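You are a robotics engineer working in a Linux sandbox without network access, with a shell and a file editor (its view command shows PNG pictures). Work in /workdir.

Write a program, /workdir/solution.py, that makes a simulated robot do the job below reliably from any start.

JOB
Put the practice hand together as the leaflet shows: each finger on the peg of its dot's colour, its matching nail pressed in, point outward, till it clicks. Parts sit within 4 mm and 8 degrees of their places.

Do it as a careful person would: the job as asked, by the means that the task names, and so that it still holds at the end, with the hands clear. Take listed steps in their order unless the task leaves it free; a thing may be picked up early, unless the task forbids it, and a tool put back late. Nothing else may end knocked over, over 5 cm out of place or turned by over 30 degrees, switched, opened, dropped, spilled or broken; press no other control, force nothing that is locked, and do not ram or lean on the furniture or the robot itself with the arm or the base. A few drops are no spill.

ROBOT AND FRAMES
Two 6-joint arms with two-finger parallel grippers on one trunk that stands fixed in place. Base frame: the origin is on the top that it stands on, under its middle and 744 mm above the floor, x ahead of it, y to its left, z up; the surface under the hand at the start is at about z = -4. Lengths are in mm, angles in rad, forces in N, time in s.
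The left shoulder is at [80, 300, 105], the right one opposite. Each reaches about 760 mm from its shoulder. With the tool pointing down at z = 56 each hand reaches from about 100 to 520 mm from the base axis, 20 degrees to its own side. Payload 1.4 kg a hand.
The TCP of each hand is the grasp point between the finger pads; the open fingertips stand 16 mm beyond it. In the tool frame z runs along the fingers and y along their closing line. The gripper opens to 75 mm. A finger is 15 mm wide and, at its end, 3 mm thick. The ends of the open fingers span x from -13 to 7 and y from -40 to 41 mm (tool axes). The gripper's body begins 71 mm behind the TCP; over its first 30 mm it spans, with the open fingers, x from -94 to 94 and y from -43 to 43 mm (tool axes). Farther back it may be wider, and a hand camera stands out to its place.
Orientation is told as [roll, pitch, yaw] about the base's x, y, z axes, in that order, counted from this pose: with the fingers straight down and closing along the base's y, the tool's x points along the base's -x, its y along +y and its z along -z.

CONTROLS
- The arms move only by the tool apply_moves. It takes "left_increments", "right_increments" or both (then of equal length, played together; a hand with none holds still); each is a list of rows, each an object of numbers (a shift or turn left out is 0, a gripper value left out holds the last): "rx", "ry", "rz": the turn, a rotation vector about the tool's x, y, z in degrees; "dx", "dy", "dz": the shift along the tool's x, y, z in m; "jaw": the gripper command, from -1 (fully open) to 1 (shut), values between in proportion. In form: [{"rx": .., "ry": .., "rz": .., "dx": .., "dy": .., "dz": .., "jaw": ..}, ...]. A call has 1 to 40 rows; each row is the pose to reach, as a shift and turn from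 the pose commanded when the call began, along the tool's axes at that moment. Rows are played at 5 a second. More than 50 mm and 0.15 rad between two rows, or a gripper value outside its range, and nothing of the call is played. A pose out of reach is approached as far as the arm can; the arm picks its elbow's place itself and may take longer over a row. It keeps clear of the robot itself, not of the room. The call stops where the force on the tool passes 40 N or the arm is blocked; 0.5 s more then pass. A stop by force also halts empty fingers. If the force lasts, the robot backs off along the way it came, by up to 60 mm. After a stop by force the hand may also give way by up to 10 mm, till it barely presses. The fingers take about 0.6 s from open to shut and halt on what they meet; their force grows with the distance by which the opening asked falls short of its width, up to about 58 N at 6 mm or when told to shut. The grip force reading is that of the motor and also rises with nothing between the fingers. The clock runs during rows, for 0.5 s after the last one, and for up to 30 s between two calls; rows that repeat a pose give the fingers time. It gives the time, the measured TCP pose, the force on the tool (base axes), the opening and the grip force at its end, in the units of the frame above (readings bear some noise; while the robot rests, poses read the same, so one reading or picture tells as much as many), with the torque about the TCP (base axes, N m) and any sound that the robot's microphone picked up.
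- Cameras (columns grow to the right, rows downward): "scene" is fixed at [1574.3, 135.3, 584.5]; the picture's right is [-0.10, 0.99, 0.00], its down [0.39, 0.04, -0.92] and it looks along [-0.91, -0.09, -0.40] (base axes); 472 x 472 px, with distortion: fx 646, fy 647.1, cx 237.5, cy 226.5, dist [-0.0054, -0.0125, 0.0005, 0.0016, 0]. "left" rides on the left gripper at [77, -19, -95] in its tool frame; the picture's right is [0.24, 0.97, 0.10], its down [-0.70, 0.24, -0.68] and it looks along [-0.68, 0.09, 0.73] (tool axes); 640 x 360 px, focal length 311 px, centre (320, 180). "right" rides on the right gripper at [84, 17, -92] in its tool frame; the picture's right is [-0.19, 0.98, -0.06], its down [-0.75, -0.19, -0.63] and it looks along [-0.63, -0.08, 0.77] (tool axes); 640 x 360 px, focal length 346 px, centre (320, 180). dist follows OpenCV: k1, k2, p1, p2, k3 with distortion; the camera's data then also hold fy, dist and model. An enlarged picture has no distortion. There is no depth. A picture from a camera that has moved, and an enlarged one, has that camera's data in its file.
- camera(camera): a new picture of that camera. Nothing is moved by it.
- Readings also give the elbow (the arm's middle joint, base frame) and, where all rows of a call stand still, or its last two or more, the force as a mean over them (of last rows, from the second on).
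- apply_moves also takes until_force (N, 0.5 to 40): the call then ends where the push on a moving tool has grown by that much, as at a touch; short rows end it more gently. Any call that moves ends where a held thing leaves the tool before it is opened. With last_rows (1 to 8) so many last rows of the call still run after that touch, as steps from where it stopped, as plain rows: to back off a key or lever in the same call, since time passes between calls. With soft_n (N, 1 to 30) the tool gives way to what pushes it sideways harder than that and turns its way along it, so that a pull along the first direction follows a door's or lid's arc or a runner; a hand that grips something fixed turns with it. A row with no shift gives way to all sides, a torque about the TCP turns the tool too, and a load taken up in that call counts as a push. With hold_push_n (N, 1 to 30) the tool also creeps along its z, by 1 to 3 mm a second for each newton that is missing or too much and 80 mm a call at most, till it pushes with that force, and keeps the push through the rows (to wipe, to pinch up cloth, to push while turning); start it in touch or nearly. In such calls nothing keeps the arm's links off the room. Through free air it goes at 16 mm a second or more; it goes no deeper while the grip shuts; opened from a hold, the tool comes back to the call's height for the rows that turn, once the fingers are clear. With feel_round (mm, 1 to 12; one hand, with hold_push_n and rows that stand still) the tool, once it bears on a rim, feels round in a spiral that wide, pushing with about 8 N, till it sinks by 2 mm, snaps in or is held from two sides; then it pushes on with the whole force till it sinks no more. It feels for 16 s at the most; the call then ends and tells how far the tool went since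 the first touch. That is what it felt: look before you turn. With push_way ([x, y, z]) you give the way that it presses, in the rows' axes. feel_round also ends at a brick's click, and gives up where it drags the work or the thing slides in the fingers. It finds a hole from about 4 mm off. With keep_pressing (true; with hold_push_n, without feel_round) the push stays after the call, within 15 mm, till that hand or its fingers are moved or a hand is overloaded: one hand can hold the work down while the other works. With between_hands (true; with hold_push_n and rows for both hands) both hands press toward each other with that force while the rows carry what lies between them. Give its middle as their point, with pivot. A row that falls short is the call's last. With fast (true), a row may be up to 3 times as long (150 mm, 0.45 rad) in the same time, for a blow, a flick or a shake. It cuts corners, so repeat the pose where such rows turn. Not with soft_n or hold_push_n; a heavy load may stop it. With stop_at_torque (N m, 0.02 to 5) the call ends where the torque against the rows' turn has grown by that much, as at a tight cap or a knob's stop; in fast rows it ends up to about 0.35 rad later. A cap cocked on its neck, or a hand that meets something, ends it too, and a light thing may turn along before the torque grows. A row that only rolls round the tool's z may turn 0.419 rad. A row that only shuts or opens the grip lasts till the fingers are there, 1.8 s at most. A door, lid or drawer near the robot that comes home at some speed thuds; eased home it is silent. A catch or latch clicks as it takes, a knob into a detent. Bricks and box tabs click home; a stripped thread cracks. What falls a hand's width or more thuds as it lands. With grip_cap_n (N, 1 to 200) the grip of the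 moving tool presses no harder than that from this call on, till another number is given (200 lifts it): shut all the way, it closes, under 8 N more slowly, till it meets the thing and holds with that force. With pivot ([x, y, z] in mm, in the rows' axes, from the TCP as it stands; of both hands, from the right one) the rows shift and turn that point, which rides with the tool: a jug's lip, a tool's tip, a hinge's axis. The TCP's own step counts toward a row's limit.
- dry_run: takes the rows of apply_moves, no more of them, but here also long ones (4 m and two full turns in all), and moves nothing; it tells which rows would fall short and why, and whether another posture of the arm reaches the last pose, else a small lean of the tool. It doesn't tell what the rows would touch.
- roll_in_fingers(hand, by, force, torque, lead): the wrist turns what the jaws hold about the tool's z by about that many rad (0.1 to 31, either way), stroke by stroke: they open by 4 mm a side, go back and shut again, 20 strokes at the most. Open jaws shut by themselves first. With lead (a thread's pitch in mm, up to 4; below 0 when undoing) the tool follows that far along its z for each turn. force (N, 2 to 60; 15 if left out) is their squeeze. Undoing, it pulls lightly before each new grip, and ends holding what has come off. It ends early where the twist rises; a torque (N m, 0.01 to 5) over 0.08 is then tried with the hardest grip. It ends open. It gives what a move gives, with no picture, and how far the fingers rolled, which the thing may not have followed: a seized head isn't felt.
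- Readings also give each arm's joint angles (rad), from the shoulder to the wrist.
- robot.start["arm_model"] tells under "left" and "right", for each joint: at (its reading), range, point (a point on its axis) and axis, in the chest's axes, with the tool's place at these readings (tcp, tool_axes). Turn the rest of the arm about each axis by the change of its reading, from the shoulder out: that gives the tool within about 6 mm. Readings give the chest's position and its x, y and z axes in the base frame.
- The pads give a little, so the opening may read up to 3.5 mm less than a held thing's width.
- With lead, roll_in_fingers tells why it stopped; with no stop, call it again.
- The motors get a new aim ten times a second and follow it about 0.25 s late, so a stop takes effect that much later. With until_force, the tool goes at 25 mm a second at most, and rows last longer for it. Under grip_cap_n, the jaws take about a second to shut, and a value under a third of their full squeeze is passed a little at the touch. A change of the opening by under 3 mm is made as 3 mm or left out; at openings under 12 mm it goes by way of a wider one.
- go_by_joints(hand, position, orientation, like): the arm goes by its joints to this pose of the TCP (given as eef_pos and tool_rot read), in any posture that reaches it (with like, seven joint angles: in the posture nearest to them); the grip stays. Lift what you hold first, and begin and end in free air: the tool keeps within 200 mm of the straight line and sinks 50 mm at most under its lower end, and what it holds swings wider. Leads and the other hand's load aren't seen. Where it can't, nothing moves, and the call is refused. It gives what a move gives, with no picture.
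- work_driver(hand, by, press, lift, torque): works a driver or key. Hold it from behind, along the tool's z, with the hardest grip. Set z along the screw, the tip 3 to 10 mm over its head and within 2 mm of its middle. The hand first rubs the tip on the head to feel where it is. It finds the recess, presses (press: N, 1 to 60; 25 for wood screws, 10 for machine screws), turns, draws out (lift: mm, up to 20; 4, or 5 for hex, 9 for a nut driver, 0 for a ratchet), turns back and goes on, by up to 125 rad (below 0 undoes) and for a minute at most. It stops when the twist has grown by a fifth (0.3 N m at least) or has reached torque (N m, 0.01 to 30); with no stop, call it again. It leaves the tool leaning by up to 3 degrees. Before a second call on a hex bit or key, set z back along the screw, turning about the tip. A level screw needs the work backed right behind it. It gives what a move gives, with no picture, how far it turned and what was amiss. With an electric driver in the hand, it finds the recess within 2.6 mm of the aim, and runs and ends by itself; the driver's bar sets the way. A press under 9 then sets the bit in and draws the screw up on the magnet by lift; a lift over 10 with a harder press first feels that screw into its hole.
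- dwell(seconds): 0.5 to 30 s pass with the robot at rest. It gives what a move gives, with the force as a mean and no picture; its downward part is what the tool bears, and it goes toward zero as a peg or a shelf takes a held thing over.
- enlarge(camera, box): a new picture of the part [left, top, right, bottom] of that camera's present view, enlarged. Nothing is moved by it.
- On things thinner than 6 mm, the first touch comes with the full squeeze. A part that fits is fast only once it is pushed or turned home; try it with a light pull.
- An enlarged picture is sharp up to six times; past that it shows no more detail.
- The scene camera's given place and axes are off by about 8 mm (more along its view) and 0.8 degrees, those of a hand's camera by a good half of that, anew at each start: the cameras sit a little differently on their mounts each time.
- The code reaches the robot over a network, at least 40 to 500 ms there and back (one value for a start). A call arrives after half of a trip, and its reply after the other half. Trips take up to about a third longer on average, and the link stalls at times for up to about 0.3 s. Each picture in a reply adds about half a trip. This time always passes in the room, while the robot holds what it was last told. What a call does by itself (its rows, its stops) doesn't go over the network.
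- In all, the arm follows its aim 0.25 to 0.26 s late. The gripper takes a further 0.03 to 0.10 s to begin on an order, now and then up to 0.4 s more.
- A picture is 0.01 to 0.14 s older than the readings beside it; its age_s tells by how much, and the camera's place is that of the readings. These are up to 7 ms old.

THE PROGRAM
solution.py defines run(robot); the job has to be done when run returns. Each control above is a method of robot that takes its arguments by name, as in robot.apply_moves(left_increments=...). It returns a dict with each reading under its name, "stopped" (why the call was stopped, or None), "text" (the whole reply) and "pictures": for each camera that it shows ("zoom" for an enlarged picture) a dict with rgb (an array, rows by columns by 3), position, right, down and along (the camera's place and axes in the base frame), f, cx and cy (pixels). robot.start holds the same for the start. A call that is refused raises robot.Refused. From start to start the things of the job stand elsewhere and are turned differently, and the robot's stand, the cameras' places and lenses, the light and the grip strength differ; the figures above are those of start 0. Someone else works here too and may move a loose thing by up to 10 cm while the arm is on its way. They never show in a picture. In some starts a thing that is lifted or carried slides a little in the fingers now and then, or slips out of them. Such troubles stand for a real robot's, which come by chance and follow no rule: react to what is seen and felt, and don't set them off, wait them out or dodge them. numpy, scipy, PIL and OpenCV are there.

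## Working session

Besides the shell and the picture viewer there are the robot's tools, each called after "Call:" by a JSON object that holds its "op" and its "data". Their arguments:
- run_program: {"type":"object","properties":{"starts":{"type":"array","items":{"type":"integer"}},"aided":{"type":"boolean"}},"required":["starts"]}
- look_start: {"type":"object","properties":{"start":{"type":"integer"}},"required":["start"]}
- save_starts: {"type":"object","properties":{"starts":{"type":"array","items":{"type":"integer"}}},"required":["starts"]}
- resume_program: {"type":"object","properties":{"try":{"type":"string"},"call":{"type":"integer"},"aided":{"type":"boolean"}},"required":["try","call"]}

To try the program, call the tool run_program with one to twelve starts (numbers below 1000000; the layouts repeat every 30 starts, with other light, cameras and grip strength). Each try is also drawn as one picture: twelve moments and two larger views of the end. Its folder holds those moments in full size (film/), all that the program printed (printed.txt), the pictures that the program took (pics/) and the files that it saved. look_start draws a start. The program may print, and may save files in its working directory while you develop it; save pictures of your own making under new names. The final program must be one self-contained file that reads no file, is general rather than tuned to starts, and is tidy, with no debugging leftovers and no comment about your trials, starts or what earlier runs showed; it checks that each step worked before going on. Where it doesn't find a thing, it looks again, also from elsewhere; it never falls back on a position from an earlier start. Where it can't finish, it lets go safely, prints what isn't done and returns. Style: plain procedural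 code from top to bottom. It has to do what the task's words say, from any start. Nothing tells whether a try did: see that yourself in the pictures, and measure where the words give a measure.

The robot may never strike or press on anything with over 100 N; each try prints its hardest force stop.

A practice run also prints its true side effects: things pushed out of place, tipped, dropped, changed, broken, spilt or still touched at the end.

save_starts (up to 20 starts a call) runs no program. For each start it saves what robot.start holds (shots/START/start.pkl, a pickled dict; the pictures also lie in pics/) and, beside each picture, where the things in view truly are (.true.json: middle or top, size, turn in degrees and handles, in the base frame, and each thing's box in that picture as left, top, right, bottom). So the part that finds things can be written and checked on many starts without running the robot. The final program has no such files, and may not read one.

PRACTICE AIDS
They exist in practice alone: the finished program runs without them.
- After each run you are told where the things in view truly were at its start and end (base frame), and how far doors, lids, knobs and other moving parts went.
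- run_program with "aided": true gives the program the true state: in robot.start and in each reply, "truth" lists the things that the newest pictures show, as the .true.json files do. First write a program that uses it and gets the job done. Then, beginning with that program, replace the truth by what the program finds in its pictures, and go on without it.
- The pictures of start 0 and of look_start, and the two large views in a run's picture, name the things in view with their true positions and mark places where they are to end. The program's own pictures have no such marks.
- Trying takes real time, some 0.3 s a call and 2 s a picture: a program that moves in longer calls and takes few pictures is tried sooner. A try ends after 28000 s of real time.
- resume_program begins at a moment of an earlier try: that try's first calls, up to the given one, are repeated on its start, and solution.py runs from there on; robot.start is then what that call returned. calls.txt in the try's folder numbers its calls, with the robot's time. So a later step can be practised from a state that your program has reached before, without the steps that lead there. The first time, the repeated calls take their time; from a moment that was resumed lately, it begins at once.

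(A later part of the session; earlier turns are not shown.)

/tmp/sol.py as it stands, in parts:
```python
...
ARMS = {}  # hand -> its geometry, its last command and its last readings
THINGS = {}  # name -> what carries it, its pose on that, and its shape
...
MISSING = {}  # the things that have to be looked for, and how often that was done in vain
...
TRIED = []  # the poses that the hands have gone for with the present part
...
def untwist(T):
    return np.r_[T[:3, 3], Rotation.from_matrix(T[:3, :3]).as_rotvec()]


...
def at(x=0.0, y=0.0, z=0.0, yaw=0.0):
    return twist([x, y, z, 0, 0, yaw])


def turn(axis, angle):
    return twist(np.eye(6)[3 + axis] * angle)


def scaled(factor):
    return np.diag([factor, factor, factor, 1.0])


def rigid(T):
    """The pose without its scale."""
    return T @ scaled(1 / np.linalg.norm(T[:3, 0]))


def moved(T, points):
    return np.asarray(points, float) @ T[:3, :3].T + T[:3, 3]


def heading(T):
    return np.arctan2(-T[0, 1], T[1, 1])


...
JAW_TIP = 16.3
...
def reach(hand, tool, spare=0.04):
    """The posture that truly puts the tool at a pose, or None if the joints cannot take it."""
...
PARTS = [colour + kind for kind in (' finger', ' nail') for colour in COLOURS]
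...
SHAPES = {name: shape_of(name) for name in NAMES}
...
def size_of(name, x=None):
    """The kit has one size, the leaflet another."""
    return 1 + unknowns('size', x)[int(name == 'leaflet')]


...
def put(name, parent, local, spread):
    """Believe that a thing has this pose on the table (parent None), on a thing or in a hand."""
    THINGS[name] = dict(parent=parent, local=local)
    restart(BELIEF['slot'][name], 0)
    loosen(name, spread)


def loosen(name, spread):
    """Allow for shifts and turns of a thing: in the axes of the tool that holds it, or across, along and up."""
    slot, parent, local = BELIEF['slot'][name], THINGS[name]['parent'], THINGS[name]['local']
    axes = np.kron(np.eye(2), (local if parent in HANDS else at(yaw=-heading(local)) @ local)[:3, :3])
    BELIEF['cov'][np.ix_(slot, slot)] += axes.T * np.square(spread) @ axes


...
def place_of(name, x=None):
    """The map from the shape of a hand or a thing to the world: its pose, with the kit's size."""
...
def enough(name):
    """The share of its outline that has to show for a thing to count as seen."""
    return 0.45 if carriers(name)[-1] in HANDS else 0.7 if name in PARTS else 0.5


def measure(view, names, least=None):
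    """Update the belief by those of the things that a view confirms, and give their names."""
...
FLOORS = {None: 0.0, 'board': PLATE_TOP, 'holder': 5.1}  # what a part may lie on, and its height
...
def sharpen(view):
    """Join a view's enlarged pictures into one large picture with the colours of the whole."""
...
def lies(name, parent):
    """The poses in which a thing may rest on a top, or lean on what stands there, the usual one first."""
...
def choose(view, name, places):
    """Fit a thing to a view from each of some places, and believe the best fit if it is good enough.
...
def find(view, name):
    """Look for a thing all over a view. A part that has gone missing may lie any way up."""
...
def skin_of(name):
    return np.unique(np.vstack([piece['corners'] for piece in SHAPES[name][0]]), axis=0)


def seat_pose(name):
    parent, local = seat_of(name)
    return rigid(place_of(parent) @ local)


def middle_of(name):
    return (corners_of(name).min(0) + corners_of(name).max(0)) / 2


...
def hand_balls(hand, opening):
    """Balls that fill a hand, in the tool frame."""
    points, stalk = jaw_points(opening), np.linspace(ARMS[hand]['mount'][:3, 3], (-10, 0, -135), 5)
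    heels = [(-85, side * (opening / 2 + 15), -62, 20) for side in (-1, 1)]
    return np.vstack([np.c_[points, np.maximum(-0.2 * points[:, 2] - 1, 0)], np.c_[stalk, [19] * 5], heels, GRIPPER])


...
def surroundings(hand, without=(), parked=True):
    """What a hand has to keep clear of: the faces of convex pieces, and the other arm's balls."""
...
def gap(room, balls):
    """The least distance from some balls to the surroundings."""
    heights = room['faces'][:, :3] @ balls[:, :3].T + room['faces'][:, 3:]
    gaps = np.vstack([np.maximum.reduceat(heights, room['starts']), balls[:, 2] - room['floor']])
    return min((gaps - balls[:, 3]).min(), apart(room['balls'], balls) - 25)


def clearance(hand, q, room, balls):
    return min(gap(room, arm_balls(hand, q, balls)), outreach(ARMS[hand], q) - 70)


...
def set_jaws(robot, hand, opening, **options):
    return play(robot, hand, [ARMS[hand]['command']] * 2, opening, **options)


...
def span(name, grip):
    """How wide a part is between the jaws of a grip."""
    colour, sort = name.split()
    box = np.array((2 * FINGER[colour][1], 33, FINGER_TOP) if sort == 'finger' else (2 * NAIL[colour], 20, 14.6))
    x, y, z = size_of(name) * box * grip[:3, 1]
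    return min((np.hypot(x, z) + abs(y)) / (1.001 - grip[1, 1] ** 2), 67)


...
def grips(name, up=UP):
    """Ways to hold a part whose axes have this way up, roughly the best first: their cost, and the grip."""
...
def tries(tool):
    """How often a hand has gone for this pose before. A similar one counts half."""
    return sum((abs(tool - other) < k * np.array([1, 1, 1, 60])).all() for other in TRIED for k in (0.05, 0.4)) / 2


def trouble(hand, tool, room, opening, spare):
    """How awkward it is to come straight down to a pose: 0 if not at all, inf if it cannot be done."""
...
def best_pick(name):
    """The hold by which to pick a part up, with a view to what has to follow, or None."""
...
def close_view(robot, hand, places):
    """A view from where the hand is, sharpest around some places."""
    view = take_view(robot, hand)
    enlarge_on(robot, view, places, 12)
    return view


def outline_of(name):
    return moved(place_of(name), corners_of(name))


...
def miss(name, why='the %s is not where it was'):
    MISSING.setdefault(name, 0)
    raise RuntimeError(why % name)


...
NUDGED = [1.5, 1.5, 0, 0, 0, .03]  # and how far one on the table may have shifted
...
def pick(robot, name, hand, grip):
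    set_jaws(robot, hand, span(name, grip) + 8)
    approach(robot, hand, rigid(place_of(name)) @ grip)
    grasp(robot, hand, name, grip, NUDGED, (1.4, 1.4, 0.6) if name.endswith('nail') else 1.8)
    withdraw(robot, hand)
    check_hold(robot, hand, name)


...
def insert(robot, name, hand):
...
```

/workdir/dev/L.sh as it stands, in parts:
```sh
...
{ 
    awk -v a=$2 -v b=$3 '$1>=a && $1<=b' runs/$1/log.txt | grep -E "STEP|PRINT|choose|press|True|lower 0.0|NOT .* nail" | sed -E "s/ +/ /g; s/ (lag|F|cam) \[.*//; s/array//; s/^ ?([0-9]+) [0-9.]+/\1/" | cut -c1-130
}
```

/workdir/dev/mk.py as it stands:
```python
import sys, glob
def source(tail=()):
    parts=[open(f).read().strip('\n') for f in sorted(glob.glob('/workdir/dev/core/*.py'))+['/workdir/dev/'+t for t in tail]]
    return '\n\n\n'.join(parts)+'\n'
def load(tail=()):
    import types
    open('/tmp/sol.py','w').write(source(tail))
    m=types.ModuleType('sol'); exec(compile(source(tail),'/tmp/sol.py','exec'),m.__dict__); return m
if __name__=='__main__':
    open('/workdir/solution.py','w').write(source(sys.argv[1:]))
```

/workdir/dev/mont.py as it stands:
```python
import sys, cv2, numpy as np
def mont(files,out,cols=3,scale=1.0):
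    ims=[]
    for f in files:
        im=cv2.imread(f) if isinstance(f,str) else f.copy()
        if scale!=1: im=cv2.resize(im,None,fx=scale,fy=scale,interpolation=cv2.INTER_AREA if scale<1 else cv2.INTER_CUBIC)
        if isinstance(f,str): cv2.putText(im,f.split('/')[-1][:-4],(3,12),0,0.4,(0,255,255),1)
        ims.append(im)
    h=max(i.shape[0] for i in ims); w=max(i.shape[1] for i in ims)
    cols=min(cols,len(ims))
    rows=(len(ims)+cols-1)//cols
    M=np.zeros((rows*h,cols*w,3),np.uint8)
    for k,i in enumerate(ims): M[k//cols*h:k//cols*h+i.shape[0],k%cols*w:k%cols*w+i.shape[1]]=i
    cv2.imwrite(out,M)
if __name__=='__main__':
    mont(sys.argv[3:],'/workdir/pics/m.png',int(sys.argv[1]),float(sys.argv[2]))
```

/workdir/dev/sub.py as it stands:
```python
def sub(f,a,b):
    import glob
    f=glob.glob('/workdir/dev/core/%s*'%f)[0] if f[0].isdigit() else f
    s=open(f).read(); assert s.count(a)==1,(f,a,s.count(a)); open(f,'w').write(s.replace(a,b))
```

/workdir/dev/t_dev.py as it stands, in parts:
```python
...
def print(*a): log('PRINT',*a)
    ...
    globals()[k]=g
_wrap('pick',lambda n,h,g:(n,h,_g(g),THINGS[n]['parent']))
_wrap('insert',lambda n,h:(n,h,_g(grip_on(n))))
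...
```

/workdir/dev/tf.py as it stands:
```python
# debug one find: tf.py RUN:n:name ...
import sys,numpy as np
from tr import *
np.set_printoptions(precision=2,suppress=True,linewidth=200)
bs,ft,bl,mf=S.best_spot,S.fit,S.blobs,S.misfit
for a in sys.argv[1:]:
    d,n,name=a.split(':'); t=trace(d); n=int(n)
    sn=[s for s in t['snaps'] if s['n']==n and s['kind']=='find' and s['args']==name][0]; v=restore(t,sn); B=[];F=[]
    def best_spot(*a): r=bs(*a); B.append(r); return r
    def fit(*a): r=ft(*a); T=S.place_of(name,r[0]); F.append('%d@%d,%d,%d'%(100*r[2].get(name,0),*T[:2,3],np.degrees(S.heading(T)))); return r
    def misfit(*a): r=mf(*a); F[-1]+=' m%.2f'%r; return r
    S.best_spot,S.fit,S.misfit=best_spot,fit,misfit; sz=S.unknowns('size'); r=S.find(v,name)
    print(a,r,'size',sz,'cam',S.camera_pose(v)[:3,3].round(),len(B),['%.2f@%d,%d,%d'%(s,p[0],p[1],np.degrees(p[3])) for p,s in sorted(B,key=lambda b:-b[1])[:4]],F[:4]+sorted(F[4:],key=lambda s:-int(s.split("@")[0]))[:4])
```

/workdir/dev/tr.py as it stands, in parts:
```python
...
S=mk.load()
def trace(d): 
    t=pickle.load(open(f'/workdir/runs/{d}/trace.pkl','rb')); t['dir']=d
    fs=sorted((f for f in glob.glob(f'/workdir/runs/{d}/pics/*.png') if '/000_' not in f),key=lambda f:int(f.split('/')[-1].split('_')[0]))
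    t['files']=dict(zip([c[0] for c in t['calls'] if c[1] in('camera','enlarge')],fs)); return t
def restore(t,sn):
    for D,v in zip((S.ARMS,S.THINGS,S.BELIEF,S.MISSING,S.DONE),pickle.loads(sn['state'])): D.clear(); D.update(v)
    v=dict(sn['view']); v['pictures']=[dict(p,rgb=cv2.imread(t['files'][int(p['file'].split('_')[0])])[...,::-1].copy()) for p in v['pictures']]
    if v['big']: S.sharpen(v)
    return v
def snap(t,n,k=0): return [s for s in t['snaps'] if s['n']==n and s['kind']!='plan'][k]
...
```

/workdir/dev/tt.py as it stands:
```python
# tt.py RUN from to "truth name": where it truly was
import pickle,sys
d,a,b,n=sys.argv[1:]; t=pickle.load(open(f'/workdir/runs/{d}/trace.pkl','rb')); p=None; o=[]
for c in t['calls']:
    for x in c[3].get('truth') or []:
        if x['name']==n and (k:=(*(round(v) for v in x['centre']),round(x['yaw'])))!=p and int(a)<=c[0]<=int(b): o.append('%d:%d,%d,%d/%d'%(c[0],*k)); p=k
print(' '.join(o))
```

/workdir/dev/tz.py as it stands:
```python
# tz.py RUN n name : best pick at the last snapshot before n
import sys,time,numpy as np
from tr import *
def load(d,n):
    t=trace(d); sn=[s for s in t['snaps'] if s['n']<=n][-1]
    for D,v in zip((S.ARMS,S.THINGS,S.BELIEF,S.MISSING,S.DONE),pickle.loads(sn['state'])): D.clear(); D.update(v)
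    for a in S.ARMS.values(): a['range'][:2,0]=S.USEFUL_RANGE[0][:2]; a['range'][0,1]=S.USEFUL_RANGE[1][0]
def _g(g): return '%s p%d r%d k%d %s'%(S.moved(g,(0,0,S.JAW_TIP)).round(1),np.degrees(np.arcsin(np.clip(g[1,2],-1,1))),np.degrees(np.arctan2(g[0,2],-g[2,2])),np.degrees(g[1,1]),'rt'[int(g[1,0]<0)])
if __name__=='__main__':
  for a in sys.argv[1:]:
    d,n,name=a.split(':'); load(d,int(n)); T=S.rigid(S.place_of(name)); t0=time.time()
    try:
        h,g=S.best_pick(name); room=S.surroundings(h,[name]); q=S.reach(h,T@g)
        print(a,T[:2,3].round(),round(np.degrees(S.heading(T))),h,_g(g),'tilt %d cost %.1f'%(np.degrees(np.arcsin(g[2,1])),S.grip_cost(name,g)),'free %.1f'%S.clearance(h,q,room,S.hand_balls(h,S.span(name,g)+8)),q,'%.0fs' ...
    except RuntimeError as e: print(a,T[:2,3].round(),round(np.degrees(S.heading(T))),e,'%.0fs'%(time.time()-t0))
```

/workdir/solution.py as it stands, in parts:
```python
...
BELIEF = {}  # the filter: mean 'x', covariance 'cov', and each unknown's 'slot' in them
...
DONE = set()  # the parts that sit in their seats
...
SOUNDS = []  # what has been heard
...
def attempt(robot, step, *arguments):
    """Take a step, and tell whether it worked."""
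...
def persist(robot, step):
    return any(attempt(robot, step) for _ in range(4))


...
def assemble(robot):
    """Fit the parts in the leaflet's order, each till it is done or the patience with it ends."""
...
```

```bash
cd /workdir/dev; python3 - <<'E'
from sub import sub
sub('80','''    The last step is repeated till the jaws' tips are within so many mm in x, y and z.
    """
    arm = ARMS[hand]
    for distance in distances + distances[-1:] * 4:
''','''    The last step is repeated, ever less strictly, till the jaws' tips are within so many mm in x, y and z.
    """
    arm, leeways = ARMS[hand], (0,) * (len(distances) - 1) + (1, 1, 1.25, 1.6, 2, 2.5, 3)
    for distance, leeway in itertools.zip_longest(distances, leeways, fillvalue=distances[-1]):
''')
sub('80','''        error = np.linalg.norm(moved(place_of(hand) - tool, (0, 0, JAW_TIP)) / within)
        if distance == distances[-1] and error < 1:
            return
    if error > 3:
        raise RuntimeError('something is in the way of the %s hand' % hand)
''','''        if np.linalg.norm(moved(place_of(hand) - tool, (0, 0, JAW_TIP)) / within) < leeway:
            return
    raise RuntimeError('something is in the way of the %s hand' % hand)
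''')
sub('80','''def grasp(robot, hand, name, grip, doubt, within):''','''def look_closely(robot, hand, name, doubt):
    """Measure a part from close by. One that does not show as believed may lean on something."""
    view = close_view(robot, hand, outline_of(name))
    loosen(name, doubt)
    if not measure(view, [name], least=min(enough(name), 0.6)):
        if THINGS[name]['parent'] in FLOORS and choose(sharpen(view), name, places_leaning(name)):
            raise RuntimeError('the %s lies otherwise than it seemed' % name)
        miss(name)


def grasp(robot, hand, name, grip, doubt, within):''')
sub('80','''        loosen(name, doubt)
        if not measure(close_view(robot, hand, outline_of(name)), [name], least=min(enough(name), 0.6)):
            miss(name)
        if stands''','''        look_closely(robot, hand, name, doubt)
        if stands''')
sub('80','''    loosen(name, NUDGED)
    if not measure(close_view(robot, hand, outline_of(name)), [name], least=0.6):
        miss(name)
''','''    look_closely(robot, hand, name, NUDGED)
''')
sub('45','''def places_in_jaws(name):''','''def places_leaning(name):
    """How a part may lie where it is believed, if something holds it rolled to one side."""
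    parent, middle, skin = THINGS[name]['parent'], middle_of(name), skin_of(name)
    poses = [place_of(name) @ at(*middle) @ turn(1, roll) @ at(*-middle) for roll in (0, -0.45, 0.45, -0.9, 0.9)]
    poses = [at(z=FLOORS[parent] * size_of(name) - moved(T, skin)[:, 2].min()) @ T for T in poses]
    return [(parent, T, [4, 4, 1, .1, .25, .1]) for T in poses]


def places_in_jaws(name):''')
sub('45','''def misfit(view, name, x):
    """How much of a part shows the wrong colour, or inf if what shows is another thing.
''','''def buried(view, name, x):
    """Would a nail's shell lie inside of something?"""
    room = dict(surroundings(view['hand'], [name, 'holder', *MISSING]), floor=-np.inf)
    shell = moved(place_of(name, x), SHAPES[name][1][0]['corners'])
    return gap(room, np.c_[shell, np.zeros(len(shell))]) < -2.5


def misfit(view, name, x):
    """How much of a part shows the wrong colour, or inf if it cannot be there or what shows is another thing.
''')
sub('45','''    return np.inf if finger and another else share''','''    return np.inf if (another if finger else buried(view, name, x)) else share''')
E
python3 tf.py "029_start171:690:red nail" "029_start171:726:red nail" "029_start171:755:red nail" "029_start171:780:red nail" "029_start178:739:red nail" "029_start172:639:red nail" 2>&1 | sed -E 's/size.*cam[^]]*\][^]]*\]//'
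cat > /tmp/tx.py <<'E'
import sys; sys.path.insert(0,'.')
from tr import *
np.set_printoptions(precision=2,suppress=True,linewidth=200)
name='red nail'
def show(n,r):
    P=S.rigid(S.place_of(name))
    print(n,r,S.THINGS[name]['parent'],P[:3,3].round(1),'r%d p%d y%d sole%.1f'%(np.degrees(np.arctan2(-P[2,0],P[2,2])),np.degrees(np.arcsin(P[2,1])),np.degrees(S.heading(P)),S.moved(S.place_of(name),S.skin_of(name))[:,2].min()))
t=trace('029_start172')
for n in (643,662,692,766,796,853):
    v=restore(t,snap(t,n)); show(n,S.choose(S.sharpen(v),name,S.places_leaning(name)))
from tz import _g
h,g=S.best_pick(name); print(h,_g(g))
t=trace('029_start171')
for n in (690,726,755,780):
    sn=[s for s in t['snaps'] if s['n']==n and s['kind']=='find' and s['args']==name][0]; v=restore(t,sn); show(n,S.find(v,name))
E
python3 /tmp/tx.py
```

```text
029_start171:690:red nail True  ['90@425,12,59 m0.18', '93@425,12,59 m0.18', '79@425,12,61 m0.13', '64@425,11,62 m0.10', '92@431,11,53 minf', '92@426,13,59 m0.00', '84@427,13,57 m0.00', '73@427,13,60 m0.09']
029_start171:726:red nail True  ['95@425,11,60 m0.06', '100@425,11,60 m0.07', '77@425,11,57 m0.08', '56@425,11,55 m0.06', '100@425,8,62 m0.03', '100@425,8,62 m0.02', '86@437,5,-105 minf', '69@435,-1,-106 m0.13']
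029_start171:755:red nail True  ['91@425,11,60 m0.17', '94@424,11,59 m0.18', '80@425,11,59 m0.08', '73@425,11,59 m0.06', '95@426,10,59 minf', '90@426,10,59 m0.00', '81@426,10,58 m0.00', '77@429,8,57 m0.00']
029_start171:780:red nail True  ['90@424,12,59 m0.13', '73@424,12,60 m0.09', '73@424,12,61 m0.07', '59@424,12,61 m0.03', '92@430,11,52 m0.01', '92@429,12,58 minf', '88@428,12,58 minf', '85@428,12,56 minf']
029_start178:739:red nail True  ['85@182,113,-167 m0.10', '90@183,113,-166 m0.07', '100@183,112,-163 m0.04', '40@183,113,-161 m0.08', '94@178,112,-167 minf', '94@176,113,-171 minf', '93@179,113,-171 m0.01', '93@179,113,-171 minf']
029_start172:639:red nail True  ['8@390,-105,-28 m2.00', '18@389,-106,-28 m2.00', '6@390,-105,-28 m2.00', '4@390,-105,-28 m1.91', '91@381,-142,78 m0.09', '88@382,-146,82 m0.11', '75@382,-143,83 m0.30', '50@396,-145,-105 m0.16']
643 True None [ 380.8 -144.1    1.8] r21 p13 y80 sole0.5
662 True None [ 382.3 -144.9    0.3] r19 p12 y78 sole-0.9
692 True None [ 381.6 -144.5    1.9] r20 p13 y80 sole0.5
766 True None [ 382.1 -144.1    1.9] r20 p13 y80 sole0.6
796 True None [ 383.4 -144.5   -0.1] r19 p11 y78 sole-1.3
853 True None [ 381.6 -144.3    1.8] r21 p13 y80 sole0.4Traceback (most recent call last):
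  File "/tmp/tx.py", line 12, in <module>
    h,g=S.best_pick(name); print(h,_g(g))
    ^^^
TypeError: cannot unpack non-iterable NoneType object
```

```bash
cd /workdir/dev; python3 - <<'E'
s=open('/tmp/tx.py').read()
s=s.replace("for n in (643,662,692,766,796,853):","for n in (643,):")
s=s.replace("h,g=S.best_pick(name); print(h,_g(g))","""here=S.rigid(S.place_of(name)); G=list(S.grips(name,here[2,:3])); print(len(G),here[2,:3], S.rigid(S.place_of('board'))[:2,3],np.degrees(S.heading(S.place_of('board'))),S.size_of(name))
print('in board',S.untwist(np.linalg.inv(S.rigid(S.place_of('board')))@here))
for h in S.HANDS:
    room=S.surroundings(h,[name]); out=[]
    for c,g in G:
        q=S.reach(h,here@g,.06)
        if q is not None: out.append((round(S.clearance(h,q,room,S.hand_balls(h,S.span(name,g)+8)),1),round(c,1),_g(g),round(S.span(name,g),1)))
    print(h,len(out),*sorted(out)[::-1][:5],sep='\\n')""")
open('/tmp/tx2.py','w').write(s)
E
python3 /tmp/tx2.py
```

```text
643 True None [ 380.8 -144.1    1.8] r21 p13 y80 sole0.5
496 [-0.35  0.24  0.91] [366.37 -35.48] -79.23601321648228 0.9577819848208344
in board [109.44  -6.13   1.63  -0.45   0.43   2.77]
left
157
(np.float64(-3.4), np.float64(4.2), '[  0.1 -15.2   6.1] p-40 r20 k0 r', np.float64(16.1))
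(np.float64(-3.5), np.float64(4.5), '[  0.  -15.    6.4] p-44 r20 k0 r', np.float64(16.1))
(np.float64(-3.6), np.float64(4.9), '[ -0.  -14.7   6.6] p-47 r20 k0 r', np.float64(16.1))
(np.float64(-3.7), np.float64(5.1), '[ -0.1 -14.5   6.8] p-49 r20 k0 r', np.float64(16.1))
(np.float64(-3.8), np.float64(5.4), '[ -0.1 -14.3   6.9] p-52 r20 k0 r', np.float64(16.1))
right
209
(np.float64(-2.7), np.float64(2.8), '[  0.9 -15.2   4.2] p-8 r20 k0 r', np.float64(16.1))
(np.float64(-2.9), np.float64(2.9), '[  0.9 -15.6   4. ] p-16 r20 k0 r', np.float64(16.1))
(np.float64(-3.0), np.float64(3.2), '[  0.6 -15.7   4.8] p-24 r20 k0 r', np.float64(16.1))
(np.float64(-3.2), np.float64(3.6), '[  0.4 -15.5   5.5] p-32 r20 k0 r', np.float64(16.1))
(np.float64(-3.4), np.float64(4.2), '[  0.1 -15.2   6.1] p-40 r20 k0 r', np.float64(16.1))
690 True board [426.7  13.5  12.4] r-4 p13 y59 sole11.5
726 True board [425.9   8.7  12.4] r4 p-2 y62 sole12.1
755 True board [426.6  10.5  12.4] r0 p-5 y59 sole12.0
780 True board [430.   11.8  13.3] r-10 p-26 y52 sole11.5
```

```bash
cd /workdir/dev; cat t_drop.py; cat t_rake.py; cat mk.py
```

```text
def _run(robot):
    wake(robot); survey(robot); rng=np.random.default_rng(int(abs(place_of('board')[0,3])))
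    for name in PARTS[5:]:
        if name in MISSING: find_again(robot,name)
    for k,name in enumerate(PARTS[5:]+PARTS[:5]):
        try:
            rooms={h:surroundings(h,[name,'holder']) for h in HANDS}; here=rigid(place_of(name))
            opts=sorted(((grip_cost(name,g)+trouble(h,here@g,rooms[h],hand_balls(h,width_of(name)+8),2.5),h,g) for h in HANDS for g in grips(name) if grip_cost(name,g)<1),key=lambda o:o[0])
            if opts[0][0]==np.inf: continue
            _,hand,grip=opts[0]; pick(robot,hand,name,grip)
            for spot in free_spots(name,[hand]):
                if k in(3,4,8,9): spot=rigid(place_of('board'))@at(*rng.uniform((-60,-70),(60,10)),20,rng.uniform(-3,3))
                T=at(z=45)@spot@twist(np.r_[0,0,0,rng.normal(0,.25,2),0])@grip
                q=reach(hand,T); q2=reach(hand,at(*rng.normal(0,30,2),25)@T)
                if q is not None and q2 is not None and min(clearance(hand,x,rooms[hand],present_balls(hand)) for x in(q,q2))>12: break
            travel(robot,hand,q2); play(robot,hand,between(hand,ARMS[hand]['command'],q)+[q]*2,45)
            put(name,None,at(*spot[:2,3]),[60,60,.2,.002,.002,.3])
            for far in (260,330):
                travel(robot,hand,vantage(hand,spot[:3,3],far)); v=overview(robot,hand); measure(v,['board','holder']); log('DROPPED',name,spot[:2,3].round())
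            tn={'teal':'practice middle finger','blue':'practice ring finger','yellow':'practice index finger','purple':'practice little finger','red':'practice thumb'}[name.split()[0]] if 'finger' in name else name.replace(' ',' false ')
            t=_REC['truth'].get(tn); log('TRUTH',t and {a:t[a] for a in t if a not in('box','handles')})
            if t: put(name,None,at(*t['centre'][:2]),[1]*6)
        except RuntimeError as e: print(e); recover(robot)
    for h in HANDS: travel(robot,h,ARMS[h]['rest'])
def _run(robot):
    global LEAN0, BEYOND, RAKE_N
    begin_belief(); read_arms(robot.start); persist(robot, raise_arms); persist(robot, survey)
    rng=np.random.default_rng(int(abs(robot.start['left_eef_pos'][0]*1000+robot.start['right_eef_pos'][2]*10)))
    def where(n):
        T=place_of(n); m=moved(T,middle_of(n)); v=(m-ARMS[nearest_hand(m)]['foot'])[:2]; T=rigid(T)
        return round(np.linalg.norm(v)), round(np.degrees(np.arccos(unit(v)@T[:2,1]))), round(T[2,2],1)
    count=dict.fromkeys(PARTS,0)
    while _REC['n']<480:
        names=[n for n in ('purple finger','teal finger','yellow finger','red finger','blue finger') if n not in MISSING and where(n)[0]>490 and count[n]<6]
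        if not names: break
        name=names[0]; count[name]+=1; LEAN0,BEYOND,RAKE_N=.65,[5,12,18][rng.integers(3)],[2,4][rng.integers(2)]
        a=where(name); TRIED.clear(); ok=attempt(robot,draw_near,name)
        for _ in range(3):
            if name in MISSING: attempt(robot,look_for,name)
        b=where(name); log('TRIAL',BEYOND,RAKE_N,'gain',a[0]-b[0],ok,name not in MISSING,name,a,b)
    persist(robot,stand_back)
import sys, glob
def source(tail=()):
    parts=[open(f).read().strip('\n') for f in sorted(glob.glob('/workdir/dev/core/*.py'))+['/workdir/dev/'+t for t in tail]]
    return '\n\n\n'.join(parts)+'\n'
def load(tail=()):
    import types
    open('/tmp/sol.py','w').write(source(tail))
    m=types.ModuleType('sol'); exec(compile(source(tail),'/tmp/sol.py','exec'),m.__dict__); return m
if __name__=='__main__':
    open('/workdir/solution.py','w').write(source(sys.argv[1:]))
```

```bash
cd /workdir/dev; python3 - <<'E'
from sub import sub
sub('45',"SHAPES[name][1][0]['corners'])\n    return gap","SHAPES[name][0][0]['corners'])\n    return gap")
E
python3 /tmp/tx2.py | tail -4; nproc
cat > tu.py <<'E'
# tu.py : share of fallen nails that can be picked
import sys,time,numpy as np,multiprocessing as mp,collections
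from tz import *
from tz import _g
def one(k):
    rng=np.random.default_rng(k); d=['029_start172','029_start171','029_start178','029_start174','029_start166','029_start169'][k%6]
    load(d,{'029_start172':588}.get(d,10000)); S.TRIED.clear(); name=rng.choice(S.PARTS[5:]); name=str(name)
    B=S.rigid(S.place_of('board')); sz=S.size_of(name); room=dict(S.surroundings('left',[name]),floor=-np.inf)
    while True:
        p=S.moved(S.seat_pose(name),(rng.normal(0,18),rng.normal(-20,20),0)); b=S.moved(np.linalg.inv(B),p)
        par='board' if (abs(b[:2])<np.array([100,112])*sz).all() else None
        li=rng.choice(6,p=[.35,.25,.12,.12,.08,.08]); T=S.at(*p[:2],S.FLOORS[par]*sz,rng.uniform(-3.14,3.14))@S.scaled(sz)@S.lies(name,None)[li]
        sk=S.moved(T,S.skin_of(name)); sk=sk[sk[:,2]>S.FLOORS[par]*sz+1]
        g=S.gap(room,np.c_[sk,np.zeros(len(sk))])
        if g>0: break
    S.put(name,par,S.rigid(np.linalg.solve(S.place_of(par),T) if par else T),[1]*6); t0=time.time()
    r=S.best_pick(name); f=None
    if r: h,gr=r; f=S.clearance(h,S.reach(h,S.rigid(T)@gr),S.surroundings(h,[name]),S.hand_balls(h,S.span(name,gr)+8))
    return k,par,int(li),round(g,1),r and _g(r[1]),f,time.time()-t0
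if __name__=='__main__':
    R=mp.Pool(2).map(one,range(int(sys.argv[1])))
    for par in (None,'board'):
        for li in range(6):
            X=[r for r in R if r[1]==par and r[2]==li]; print(par,li,len(X),'none',sum(r[4] is None for r in X),'tight',sum(r[4] is not None and r[5]<-1 for r in X),'long',sum(r[4] is not None and abs(int(r[4].split('k')[1].split()[0]))>45 for r in X),end=' | ')
        print()
    print('none',[r[0] for r in R if r[4] is None],'time',np.percentile([r[6] for r in R],[50,90,100]))
E
OMP_NUM_THREADS=1 python3 tu.py 120
```

```text
690 True red finger [425.2  12.1  21.9] r0 p3 y59 sole21.6
726 True red finger [425.6  11.9  21.3] r3 p0 y60 sole21.2
755 True red finger [424.7  11.8  21.6] r0 p1 y59 sole21.4
780 True red finger [425.   12.1  19.6] r0 p0 y59 sole19.6
2
None 0 5 none 0 tight 0 long 0 | None 1 3 none 0 tight 0 long 0 | None 2 2 none 0 tight 0 long 0 | None 3 4 none 1 tight 0 long 0 | None 4 3 none 1 tight 0 long 0 | None 5 0 none 0 tight 0 long 0 | 
board 0 42 none 1 tight 0 long 0 | board 1 12 none 0 tight 0 long 0 | board 2 17 none 1 tight 0 long 0 | board 3 18 none 1 tight 0 long 0 | board 4 5 none 0 tight 0 long 0 | board 5 9 none 0 tight 0 long 0 | 
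none [13, 38, 47, 65, 115] time [1.1  2.75 7.07]
```

```bash
cd /workdir/dev; sed -i 's/if g>0: break/if 0<g<2: break/' tu.py; OMP_NUM_THREADS=1 python3 tu.py 80;  python3 - <<'E'
from sub import sub
sub('60',"    return np.inf if free < -1 else max(spare - free, 0) + 3 * max(-free, 0) + 4 * max(0.2 - slack, 0) + 0.7 * tries(tool)",
"""    tight = np.inf if free < -0.5 - spare else max(spare - free, 0) + 3 * max(-free, 0)
    return tight + 4 * max(0.2 - slack, 0) + 0.7 * tries(tool)""")
sub('60',"best and cost > best[0] + 1.5:","least < 12 and cost > best[0] + 1.5:")
E
OMP_NUM_THREADS=1 python3 tu.py 80
```

```text
None 0 1 none 0 tight 0 long 0 | None 1 0 none 0 tight 0 long 0 | None 2 1 none 0 tight 0 long 0 | None 3 1 none 0 tight 0 long 0 | None 4 0 none 0 tight 0 long 0 | None 5 0 none 0 tight 0 long 0 | 
board 0 30 none 1 tight 0 long 0 | board 1 6 none 0 tight 0 long 0 | board 2 14 none 1 tight 0 long 0 | board 3 16 none 1 tight 0 long 0 | board 4 5 none 0 tight 0 long 0 | board 5 6 none 0 tight 0 long 0 | 
none [13, 38, 65] time [0.93 2.63 6.85]
None 0 1 none 0 tight 0 long 0 | None 1 0 none 0 tight 0 long 0 | None 2 1 none 0 tight 0 long 0 | None 3 1 none 0 tight 0 long 0 | None 4 0 none 0 tight 0 long 0 | None 5 0 none 0 tight 0 long 0 | 
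board 0 30 none 0 tight 2 long 0 | board 1 6 none 0 tight 0 long 0 | board 2 14 none 1 tight 0 long 0 | board 3 16 none 0 tight 1 long 0 | board 4 5 none 0 tight 0 long 0 | board 5 6 none 0 tight 0 long 0 | 
none [38] time [0.99 2.69 7.14]
```

```bash
cd /workdir/dev; sed -i 's/\*sz+1\]/*sz+2.5]/' tu.py; OMP_NUM_THREADS=1 python3 tu.py 80
```

```text
None 0 5 none 0 tight 2 long 0 | None 1 2 none 0 tight 0 long 0 | None 2 1 none 0 tight 0 long 0 | None 3 2 none 1 tight 0 long 0 | None 4 2 none 0 tight 0 long 0 | None 5 2 none 0 tight 0 long 0 | 
board 0 23 none 0 tight 2 long 0 | board 1 19 none 0 tight 1 long 0 | board 2 9 none 0 tight 0 long 0 | board 3 6 none 1 tight 0 long 0 | board 4 5 none 0 tight 1 long 0 | board 5 4 none 0 tight 0 long 0 | 
none [11, 66] time [1.46 4.57 7.09]
```

```bash
cd /workdir/dev; cat > mkres.py <<'E'
# mkres.py RUN n : solution.py that goes on from the plan snapshot at call n (use resume_program RUN n)
import sys,pickle,base64,mk
d,n=sys.argv[1],int(sys.argv[2]); t=pickle.load(open(f'/workdir/runs/{d}/trace.pkl','rb'))
sn=[s for s in t['snaps'] if s['n']==n and s['kind']=='plan'][-1]
tail='''
def _run(robot):
    for D,v in zip((ARMS,THINGS,BELIEF,MISSING,DONE),pickle.loads(__import__('base64').b64decode(%r))): D.clear(); D.update(v)
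    SOUNDS.extend(['snap']*sum(p.endswith('nail') for p in DONE))
    for _ in range(3):
        if not assemble(robot) or attempt(robot, inspect) and len(DONE) == len(PARTS): break
    persist(robot, stand_back)
'''%base64.b64encode(sn['state'])
open('/workdir/solution.py','w').write(mk.source(['t_rec.py','t_dev.py'])+tail)
E
python3 mkres.py 029_start172 615; grep -n "^ *61[3-6]" ../runs/029_start172/calls.txt | cut -c1-100
```

```text
613:613 683.4 s apply_moves
614:614 683.6 s camera
615:615 683.9 s enlarge
616:616 687.4 s apply_moves
```

Call:
{"op": "resume_program", "data": {"try": "029_start172", "call": 615, "aided": true}}

```text
start 172: the program ran to its end; ended at 987 s after 257 calls; force stops 0; side effects: none; picture: runs/030_start172/film.png
truly, at the start (base frame, mm): practice hand board middle [372.0, -37.0, 18.0], turned -80.0 degrees; practice thumb middle [228.0, 247.0, 2.0], turned 96.0 degrees; practice index finger middle [465.0, 200.0, 2.0], turned 97.0 degrees; practice middle finger middle [162.0, -20.0, 2.0], turned 12.0 degrees; practice ring finger middle [372.0, 167.0, 2.0], turned 76.0 degrees; practice little finger middle [326.0, 250.0, 2.0], turned -19.0 degrees; red false nail middle [376.0, -205.0, 10.0], turned -90.0 degrees; yellow false nail middle [445.0, -205.0, 10.0], turned -90.0 degrees; teal false nail middle [307.0, -205.0, 10.0], turned -90.0 degrees; blue false nail middle [411.0, -250.0, 10.0], turned -90.0 degrees; purple false nail middle [342.0, -249.0, 10.0], turned -90.0 degrees; nail holder middle [381.0, -227.0, 2.0], turned -90.0 degrees; leaflet middle [637.0, -9.0, 119.0], turned -88.0 degrees
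truly, at the end (base frame, mm): practice hand board middle [372.0, -37.0, 18.0], turned -79.0 degrees; practice thumb middle [406.0, -89.0, 14.0], turned -29.0 degrees; practice index finger middle [347.0, -73.0, 14.0], turned -60.0 degrees; practice middle finger middle [329.0, -46.0, 14.0], turned -74.0 degrees; practice ring finger middle [330.0, -15.0, 14.0], turned -87.0 degrees; practice little finger middle [343.0, 16.0, 14.0], turned -105.0 degrees; red false nail middle [395.0, -146.0, -3.0], turned 85.0 degrees; yellow false nail middle [315.0, -91.0, 16.0], turned -61.0 degrees; teal false nail middle [289.0, -58.0, 16.0], turned -75.0 degrees; blue false nail middle [291.0, -17.0, 16.0], turned -89.0 degrees; purple false nail middle [314.0, 24.0, 16.0], turned -106.0 degrees; nail holder middle [378.0, -230.0, 2.0], turned -90.0 degrees
9 done 257 calls 335 s
```

```bash
cd /workdir; grep -E "find . red nail True|STEP pick|PRINT|TEXT|lower 0" runs/030_start172/log.txt | sed -E 's/ +/ /g; s/ cam.*//' | cut -c1-120 | head -40
```

```text
 12 690.8 find r red nail True ren:28 (None, array([ 382., -142., 1., 13., 10., 76.]))
 12 690.8 STEP pick red nail right [ 0. -14.9 6.3] p-16 r10 k0 r None
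 16 703.9 PRINT the red nail lies otherwise than it seemed
 17 707.5 STEP pick red nail right [ 0.9 -15.2 4.2] p-8 r20 k0 r None
 35 724.6 lower 0.0 +6 [-0.6 0.5 7.7] [-0.4 -0.4 -0. ] lag [ 3. 44. 23. -36. -18. -6.]
 35 724.6 PRINT something is in the way of the right hand
 48 731.0 find r red nail True ren:28 (None, array([ 382., -142., 1., 13., 10., 76.]))
 48 731.0 STEP pick red nail right [ 0. -14.9 6.3] p-16 r10 k0 r None
 52 742.5 PRINT the red nail lies otherwise than it seemed
 53 746.0 PRINT no hand can take the red nail
 65 755.2 find r red nail True ren:33 (None, array([ 384., -139., 1., 21., -27., 76.]))
 65 755.2 STEP pick red nail right [ 0. -0.6 11.1] p-24 r0 k0 r None
 70 771.8 PRINT the red nail lies otherwise than it seemed
 71 775.3 STEP pick red nail right [ 1.1 -15.3 3.7] p-8 r20 k0 r None
 89 792.4 lower 0.0 +6 [-0.7 -0.5 9.7] [-0.5 -0.4 0.1] lag [ 15. 51. 23. -39. -18. -10.]
 89 792.4 PRINT something is in the way of the right hand
 102 798.9 find r red nail True ren:31 (None, array([ 382., -142., 1., 13., 10., 76.]))
 102 798.9 STEP pick red nail right [ 0. -14.9 6.3] p-16 r10 k0 r None
 106 809.9 PRINT the red nail lies otherwise than it seemed
 107 813.3 PRINT no hand can take the red nail
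 130 829.0 find r red nail True ren:9 (None, array([ 383., -141., 1., 13., 10., 75.]))
 130 829.0 STEP pick red nail right [ 0. -14.9 6.3] p-16 r10 k0 r None
 139 844.8 PRINT the red nail lies otherwise than it seemed
 153 856.5 find r red nail True ren:45 (None, array([ 385., -138., 1., 26., -34., 72.]))
 153 856.5 STEP pick red nail right [ 1.1 -1.1 8.8] p-32 r-32 k-15 r None
 158 873.5 PRINT the red nail is not where it was
 207 918.3 find l red nail True ren:27 (None, array([ 383., -148., 1., -32., 32., 86.]))
 207 918.3 STEP pick red nail right [ 3.4 -14.9 2.7] p0 r41 k0 r None
 227 951.1 lower 0.0 +6 [0.2 0.9 6.4] [-1. 0. 0.3] lag [ 17. 38. 21. -33. -40. 12.]
 227 951.1 PRINT something is in the way of the right hand
 251 968.3 find r red nail True ren:21 (None, array([ 382., -142., 1., 13., 10., 75.]))
 251 968.3 STEP pick red nail right [ 0. -14.9 6.3] p-16 r10 k0 r None
 255 980.5 PRINT the red nail lies otherwise than it seemed
```

```bash
cd /workdir/dev; python3 - <<'E'
from sub import sub
sub('60',"np.inf if free < -0.5 - spare else","np.inf if free < -1 else")
sub('60',"least < 12 and cost > best[0] + 1.5:","best and cost > best[0] + 1.5:")
sub('60','''def best_pick(name):
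    """The hold by which to pick a part up, with a view to what has to follow, or None."""''','''def best_pick(name, wider):
    """The hold by which to pick a part up, with a view to what has to follow, and the jaws' opening; or None."""''')
sub('60','''trouble(hand, here @ grip, rooms[hand], span(name, grip) + 8, 2.5)''','''trouble(hand, here @ grip, rooms[hand], span(name, grip) + wider, 2.5)''')
sub('60','''best, least = (cost, hand, grip), total''','''best, least = (cost, hand, grip, span(name, grip) + wider), total''')
sub('80','''def pick(robot, name, hand, grip):
    set_jaws(robot, hand, span(name, grip) + 8)''','''def pick(robot, name, hand, grip, opening):
    set_jaws(robot, hand, opening)''')
sub('90','hold = best_pick(name)','hold = best_pick(name, 8) or best_pick(name, 3)')
E
sed -i "s/_wrap('pick',lambda n,h,g:(n,h,_g(g),THINGS\[n\]\['parent'\]))/_wrap('pick',lambda n,h,g,o:(n,h,_g(g),THINGS[n]['parent'],'w%d'%round(o-span(n,g))))/" t_dev.py
sed -i "s/h,g=S.best_pick(name);/h,g,o=S.best_pick(name,8) or S.best_pick(name,3);/" tz.py
sed -i "s/r=S.best_pick(name);/r=S.best_pick(name,8) or S.best_pick(name,3);/; s/h,gr=r;/h,gr,o=r;/" tu.py; grep -n best_pick *.py | cut -c1-80; OMP_NUM_THREADS=1 python3 tu.py 80; python3 mkres.py 029_start172 615
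```

```text
th.py:12:        try: hand,grip=S.best_pick(name)
tu.py:17:    r=S.best_pick(name,8) or S.best_pick(name,3); f=None
tz.py:13:        h,g,o=S.best_pick(name,8) or S.best_pick(name,3); room=S.surrou
None 0 5 none 2 tight 0 long 0 | None 1 2 none 0 tight 0 long 0 | None 2 1 none 0 tight 0 long 0 | None 3 2 none 1 tight 0 long 0 | None 4 2 none 0 tight 0 long 0 | None 5 2 none 0 tight 0 long 0 | 
board 0 23 none 1 tight 0 long 0 | board 1 19 none 0 tight 1 long 0 | board 2 9 none 0 tight 0 long 0 | board 3 6 none 1 tight 0 long 0 | board 4 5 none 1 tight 0 long 0 | board 5 4 none 0 tight 0 long 0 | 
none [7, 11, 23, 25, 44, 66] time [1.08 3.54 7.3 ]
```

Call:
{"op": "resume_program", "data": {"try": "029_start172", "call": 615, "aided": true}}

```text
start 172: the program ran to its end; ended at 1137 s after 357 calls; force stops 0; side effects: none; picture: runs/031_start172/film.png
truly, at the start (base frame, mm): practice hand board middle [372.0, -37.0, 18.0], turned -80.0 degrees; practice thumb middle [228.0, 247.0, 2.0], turned 96.0 degrees; practice index finger middle [465.0, 200.0, 2.0], turned 97.0 degrees; practice middle finger middle [162.0, -20.0, 2.0], turned 12.0 degrees; practice ring finger middle [372.0, 167.0, 2.0], turned 76.0 degrees; practice little finger middle [326.0, 250.0, 2.0], turned -19.0 degrees; red false nail middle [376.0, -205.0, 10.0], turned -90.0 degrees; yellow false nail middle [445.0, -205.0, 10.0], turned -90.0 degrees; teal false nail middle [307.0, -205.0, 10.0], turned -90.0 degrees; blue false nail middle [411.0, -250.0, 10.0], turned -90.0 degrees; purple false nail middle [342.0, -249.0, 10.0], turned -90.0 degrees; nail holder middle [381.0, -227.0, 2.0], turned -90.0 degrees; leaflet middle [637.0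, -9.0, 119.0], turned -88.0 degrees
truly, at the end (base frame, mm): practice hand board middle [372.0, -37.0, 18.0], turned -79.0 degrees; practice thumb middle [405.0, -89.0, 14.0], turned -30.0 degrees; practice index finger middle [347.0, -73.0, 14.0], turned -60.0 degrees; practice middle finger middle [329.0, -46.0, 14.0], turned -74.0 degrees; practice ring finger middle [330.0, -15.0, 14.0], turned -87.0 degrees; practice little finger middle [343.0, 16.0, 14.0], turned -105.0 degrees; red false nail middle [391.0, -113.0, 16.0], turned -31.0 degrees; yellow false nail middle [315.0, -91.0, 16.0], turned -61.0 degrees; teal false nail middle [289.0, -58.0, 16.0], turned -75.0 degrees; blue false nail middle [291.0, -17.0, 16.0], turned -89.0 degrees; purple false nail middle [314.0, 24.0, 16.0], turned -106.0 degrees; nail holder middle [378.0, -230.0, 2.0], turned -90.0 degrees
10 done 357 calls 497 s
```

```bash
cd /workdir; grep -E "find . red nail True|STEP [^l]|PRINT|TEXT|lower 0|choose" runs/031_start172/log.txt | sed -E 's/ +/ /g; s/ (cam|lag) .*//; s/^ ([0-9]+) [0-9.]+/\1/; s/red nail //; s/array//' | cut -c1-100 | head -70;  python3 dev/tt.py 031_start172 1 357 "red false nail" | cut -c1-600
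```

```text
12 find r True ren:24 (None, ([ 382., -142., 1., 13., 10., 76.]))
12 STEP pick right [ 0. -14.9 6.3] p-16 r10 k0 r None w8
21 PRINT the lies otherwise than it seemed
35 find r True ren:30 (None, ([ 383., -140., 1., 18., -21., 78.]))
35 STEP pick right [ 0. -2.4 6.9] p0 r0 k0 r None w8
40 PRINT the lies otherwise than it seemed
41 STEP pick right [ 1.1 -15.3 3.7] p-8 r20 k0 r None w3
59 lower 0.0 +6 [0. 1.2 9.3] [-0.8 -0.3 0.1]
59 PRINT something is in the way of the right hand
72 find r True ren:6 (None, ([ 384., -139., 1., 18., -22., 76.]))
72 STEP pick right [ 0. -1.3 9.4] p-24 r0 k0 r None w8
76 PRINT the lies otherwise than it seemed
77 STEP pick right [ 0.9 -14.8 4.2] p0 r20 k0 r None w3
93 lower 0.0 +4 [-0.2 -0.4 1.2] [-0. 0. 0.1]
97 choose True [ 3.1 -18.2 7.5] p0 r95 k-2 r
97 STEP hand_over right [ 3.1 -18.2 7.5] p0 r95 k-2 r -> [ 0. -2.4 7. ] p-24 r0 k0 t [232. -34. 135.
101 choose True [ 3.6 -17.9 8.4] p0 r99 k-1 r
101 PRINT the has slid in the jaws
101 STEP set_down right [ 3.6 -17.9 8.4] p0 r99 k-1 r [182. 18. 10. -38. 70. 57.]
112 PRINT the is not where it was
147 find l True ren:19 (None, ([184., 11., 1., -16., 21., 75.]))
147 STEP pick right [ 0.5 -2.4 4.3] p0 r10 k0 t None w8
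161 lower 0.0 +0 [ 0.9 0.1 -0. ] [ 0.1 -0. 0.1]
166 choose False [-1.2 -2.3 9.9] p0 r10 k0 t
166 PRINT the does not show in the jaws
166 STEP set_down right [-1.2 -2.3 9.9] p0 r10 k0 t [185. 11. 1. 15. -0. -3.]
175 PRINT the is not where it was
188 find l True ren:19 (None, ([178., 17., 9., 4., 180., -0.]))
188 STEP pick right [-0. -2.3 6.6] p-16 r180 k0 t None w8
202 lower 0.0 +0 [0.2 0.6 0.4] [ 0.1 0. -0.1]
206 STEP hand_over right [ 0.2 -1.6 6.1] p-15 r-179 k0 t -> [ 0. -11.5 6.5] p90 r0 k0 r [407. -12. 1
227 lower 0.0 +3 [ 0.8 -0.7 0.1] [ 0. -0. 0.1]
232 choose True [ 2.4 -11. 6.7] p73 r-89 k0 t
232 STEP set_down left [ 2.4 -11. 6.7] p73 r-89 k0 t [338. 113. 5. -53. -34. -49.]
236 choose True [ 2.1 -11. 6.7] p74 r-89 k0 t
244 PRINT the is not where it was
269 find l True ren:27 (None, ([332., 107., 1., -15., -27., -59.]))
269 STEP pick left [ 0. -1.7 9.3] p-16 r0 k0 t None w8
284 lower 0.0 +3 [-0.4 -0.8 -0.5] [-0.1 -0. -0.2]
289 choose True [-0.3 -2.7 6. ] p-14 r-3 k0 t
289 STEP set_down left [-0.3 -2.7 6. ] p-14 r-3 k0 t [184. -10. 1. 14. -6. -46.]
300 STEP pick right [ 0. -2.4 5.8] p0 r0 k0 t None w8
317 lower 0.0 +4 [-0.3 -1.1 -0.9] [ 0. 0.3 -0.1]
321 STEP insert right [-0. -3.9 5.1] p0 r1 k0 t
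338 TEXT ['heard: snap'] None
344 STEP inspect
1:395,-146,-3/85 94:390,-148,1/159 95:390,-148,33/164 97:390,-148,34/164 98:390,-148,34/165 99:248,-32,128/95 101:247,-33,129/95 102:197,18,43/56 105:197,18,22/55 106:196,19,12/55 107:197,20,6/55 108:195,18,1/54 109:195,17,0/66 110:196,12,-3/70 163:195,13,1/78 164:195,11,35/78 165:195,12,35/79 167:189,5,40/-146 168:189,6,18/-145 169:189,5,8/-145 170:190,6,2/-146 171:190,6,2/-145 172:188,9,2/177 173:183,9,-3/177 203:182,9,-3/177 204:182,9,31/177 208:399,15,185/28 209:413,-4,155/9 230:412,-4,155/8 234:336,113,46/-18 237:338,112,22/-18 238:338,112,12/-19 239:337,113,7/-19 240:337,113,5/-20 241:33
```

```bash
cd /workdir/dev; cp -r core /tmp/core_a; python3 - <<'E'
from sub import sub
sub('60',"(1.001 - grip[1, 1] ** 2), 67)","(1.001 - grip[1, 1] ** 2), 67 if sort == 'finger' else 38)")
sub('60',"        places, skews, sides, sole = [(-2.5, 7.3), (-15.5, 6.8)], (-0.3, 0, 0.3), np.arange(-4, 5) * 0.18, 0.6",
"""        places = [(-2.5, 7.3), (-15.5, 6.8)]
        skews, sides, sole = (-0.3, 0, 0.3, np.pi / 2), np.arange(-4, 5) * 0.18, 0.6""")
sub('90','PATIENCE = 60','PATIENCE = 100')
E
sed -i 's/print(.none.,/print([(r[0],r[4]) for r in R if r[4] and abs(int(r[4].split("k")[1].split()[0]))>45],"none",/' tu.py; OMP_NUM_THREADS=1 python3 tu.py 80; sed -i 's/^t=trace(.029_start171.)/r=S.best_pick(name,8); print(r and (r[0],_g(r[1]),r[2])); sys.exit()/' /tmp/tx2.py; python3 /tmp/tx2.py | tail -7
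```

```text
None 0 5 none 0 tight 0 long 2 | None 1 2 none 0 tight 0 long 0 | None 2 1 none 0 tight 0 long 0 | None 3 2 none 0 tight 0 long 1 | None 4 2 none 0 tight 0 long 0 | None 5 2 none 0 tight 0 long 0 | 
board 0 23 none 0 tight 0 long 3 | board 1 19 none 0 tight 0 long 1 | board 2 9 none 0 tight 0 long 3 | board 3 6 none 0 tight 0 long 2 | board 4 5 none 0 tight 0 long 1 | board 5 4 none 0 tight 0 long 0 | 
[(1, '[-0.8 -2.2  7.6] p-7 r44 k-56 r'), (5, '[ 0.9 -2.3  8.2] p-7 r-44 k-56 t'), (7, '[ 0.  -2.3  7. ] p0 r0 k-57 t'), (11, '[-0.1 -2.5  7.2] p-8 r-32 k56 r'), (23, '[ 1.7 -2.5  9.9] p0 r-32 k-57 t'), (25, '[ 0.1 -2.3  7.8] p0 r-8 k-57 t'), (44, '[ 0.4 -2.5  7.7] p0 r130 k57 t'), (49, '[ 0.8 -2.5  7.6] p7 r-44 k56 t'), (58, '[-0.9 -2.6  8. ] p7 r44 k56 r'), (62, '[ 3.2 -2.5  4.4] p0 r-132 k57 t'), (66, '[ 0.9 -2.   8. ] p-15 r-41 k-53 t'), (69, '[-0.8 -2.4  8.2] p-7 r44 k-56 r'), (73, '[ 0.5 -2.2  7.4] p-7 r-40 k-56 t')] none [] time [1.2  4.34 9.5 ]
307
(np.float64(3.2), np.float64(7.8), '[-4.7 -2.4 10.4] p0 r54 k57 t', 38)
(np.float64(3.1), np.float64(7.8), '[-4.2 -2.4 10.2] p0 r52 k57 t', 38)
(np.float64(3.0), np.float64(7.8), '[-3.7 -2.4 10.1] p0 r49 k57 t', 38)
(np.float64(2.9), np.float64(7.8), '[-3.2 -2.4 10. ] p0 r47 k57 t', 38)
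(np.float64(2.8), np.float64(4.8), '[-2.6 -2.4  9.7] p0 r44 k57 t', 38)
('right', '[-2.  -2.4  9.4] p0 r40 k57 t', 46)
```

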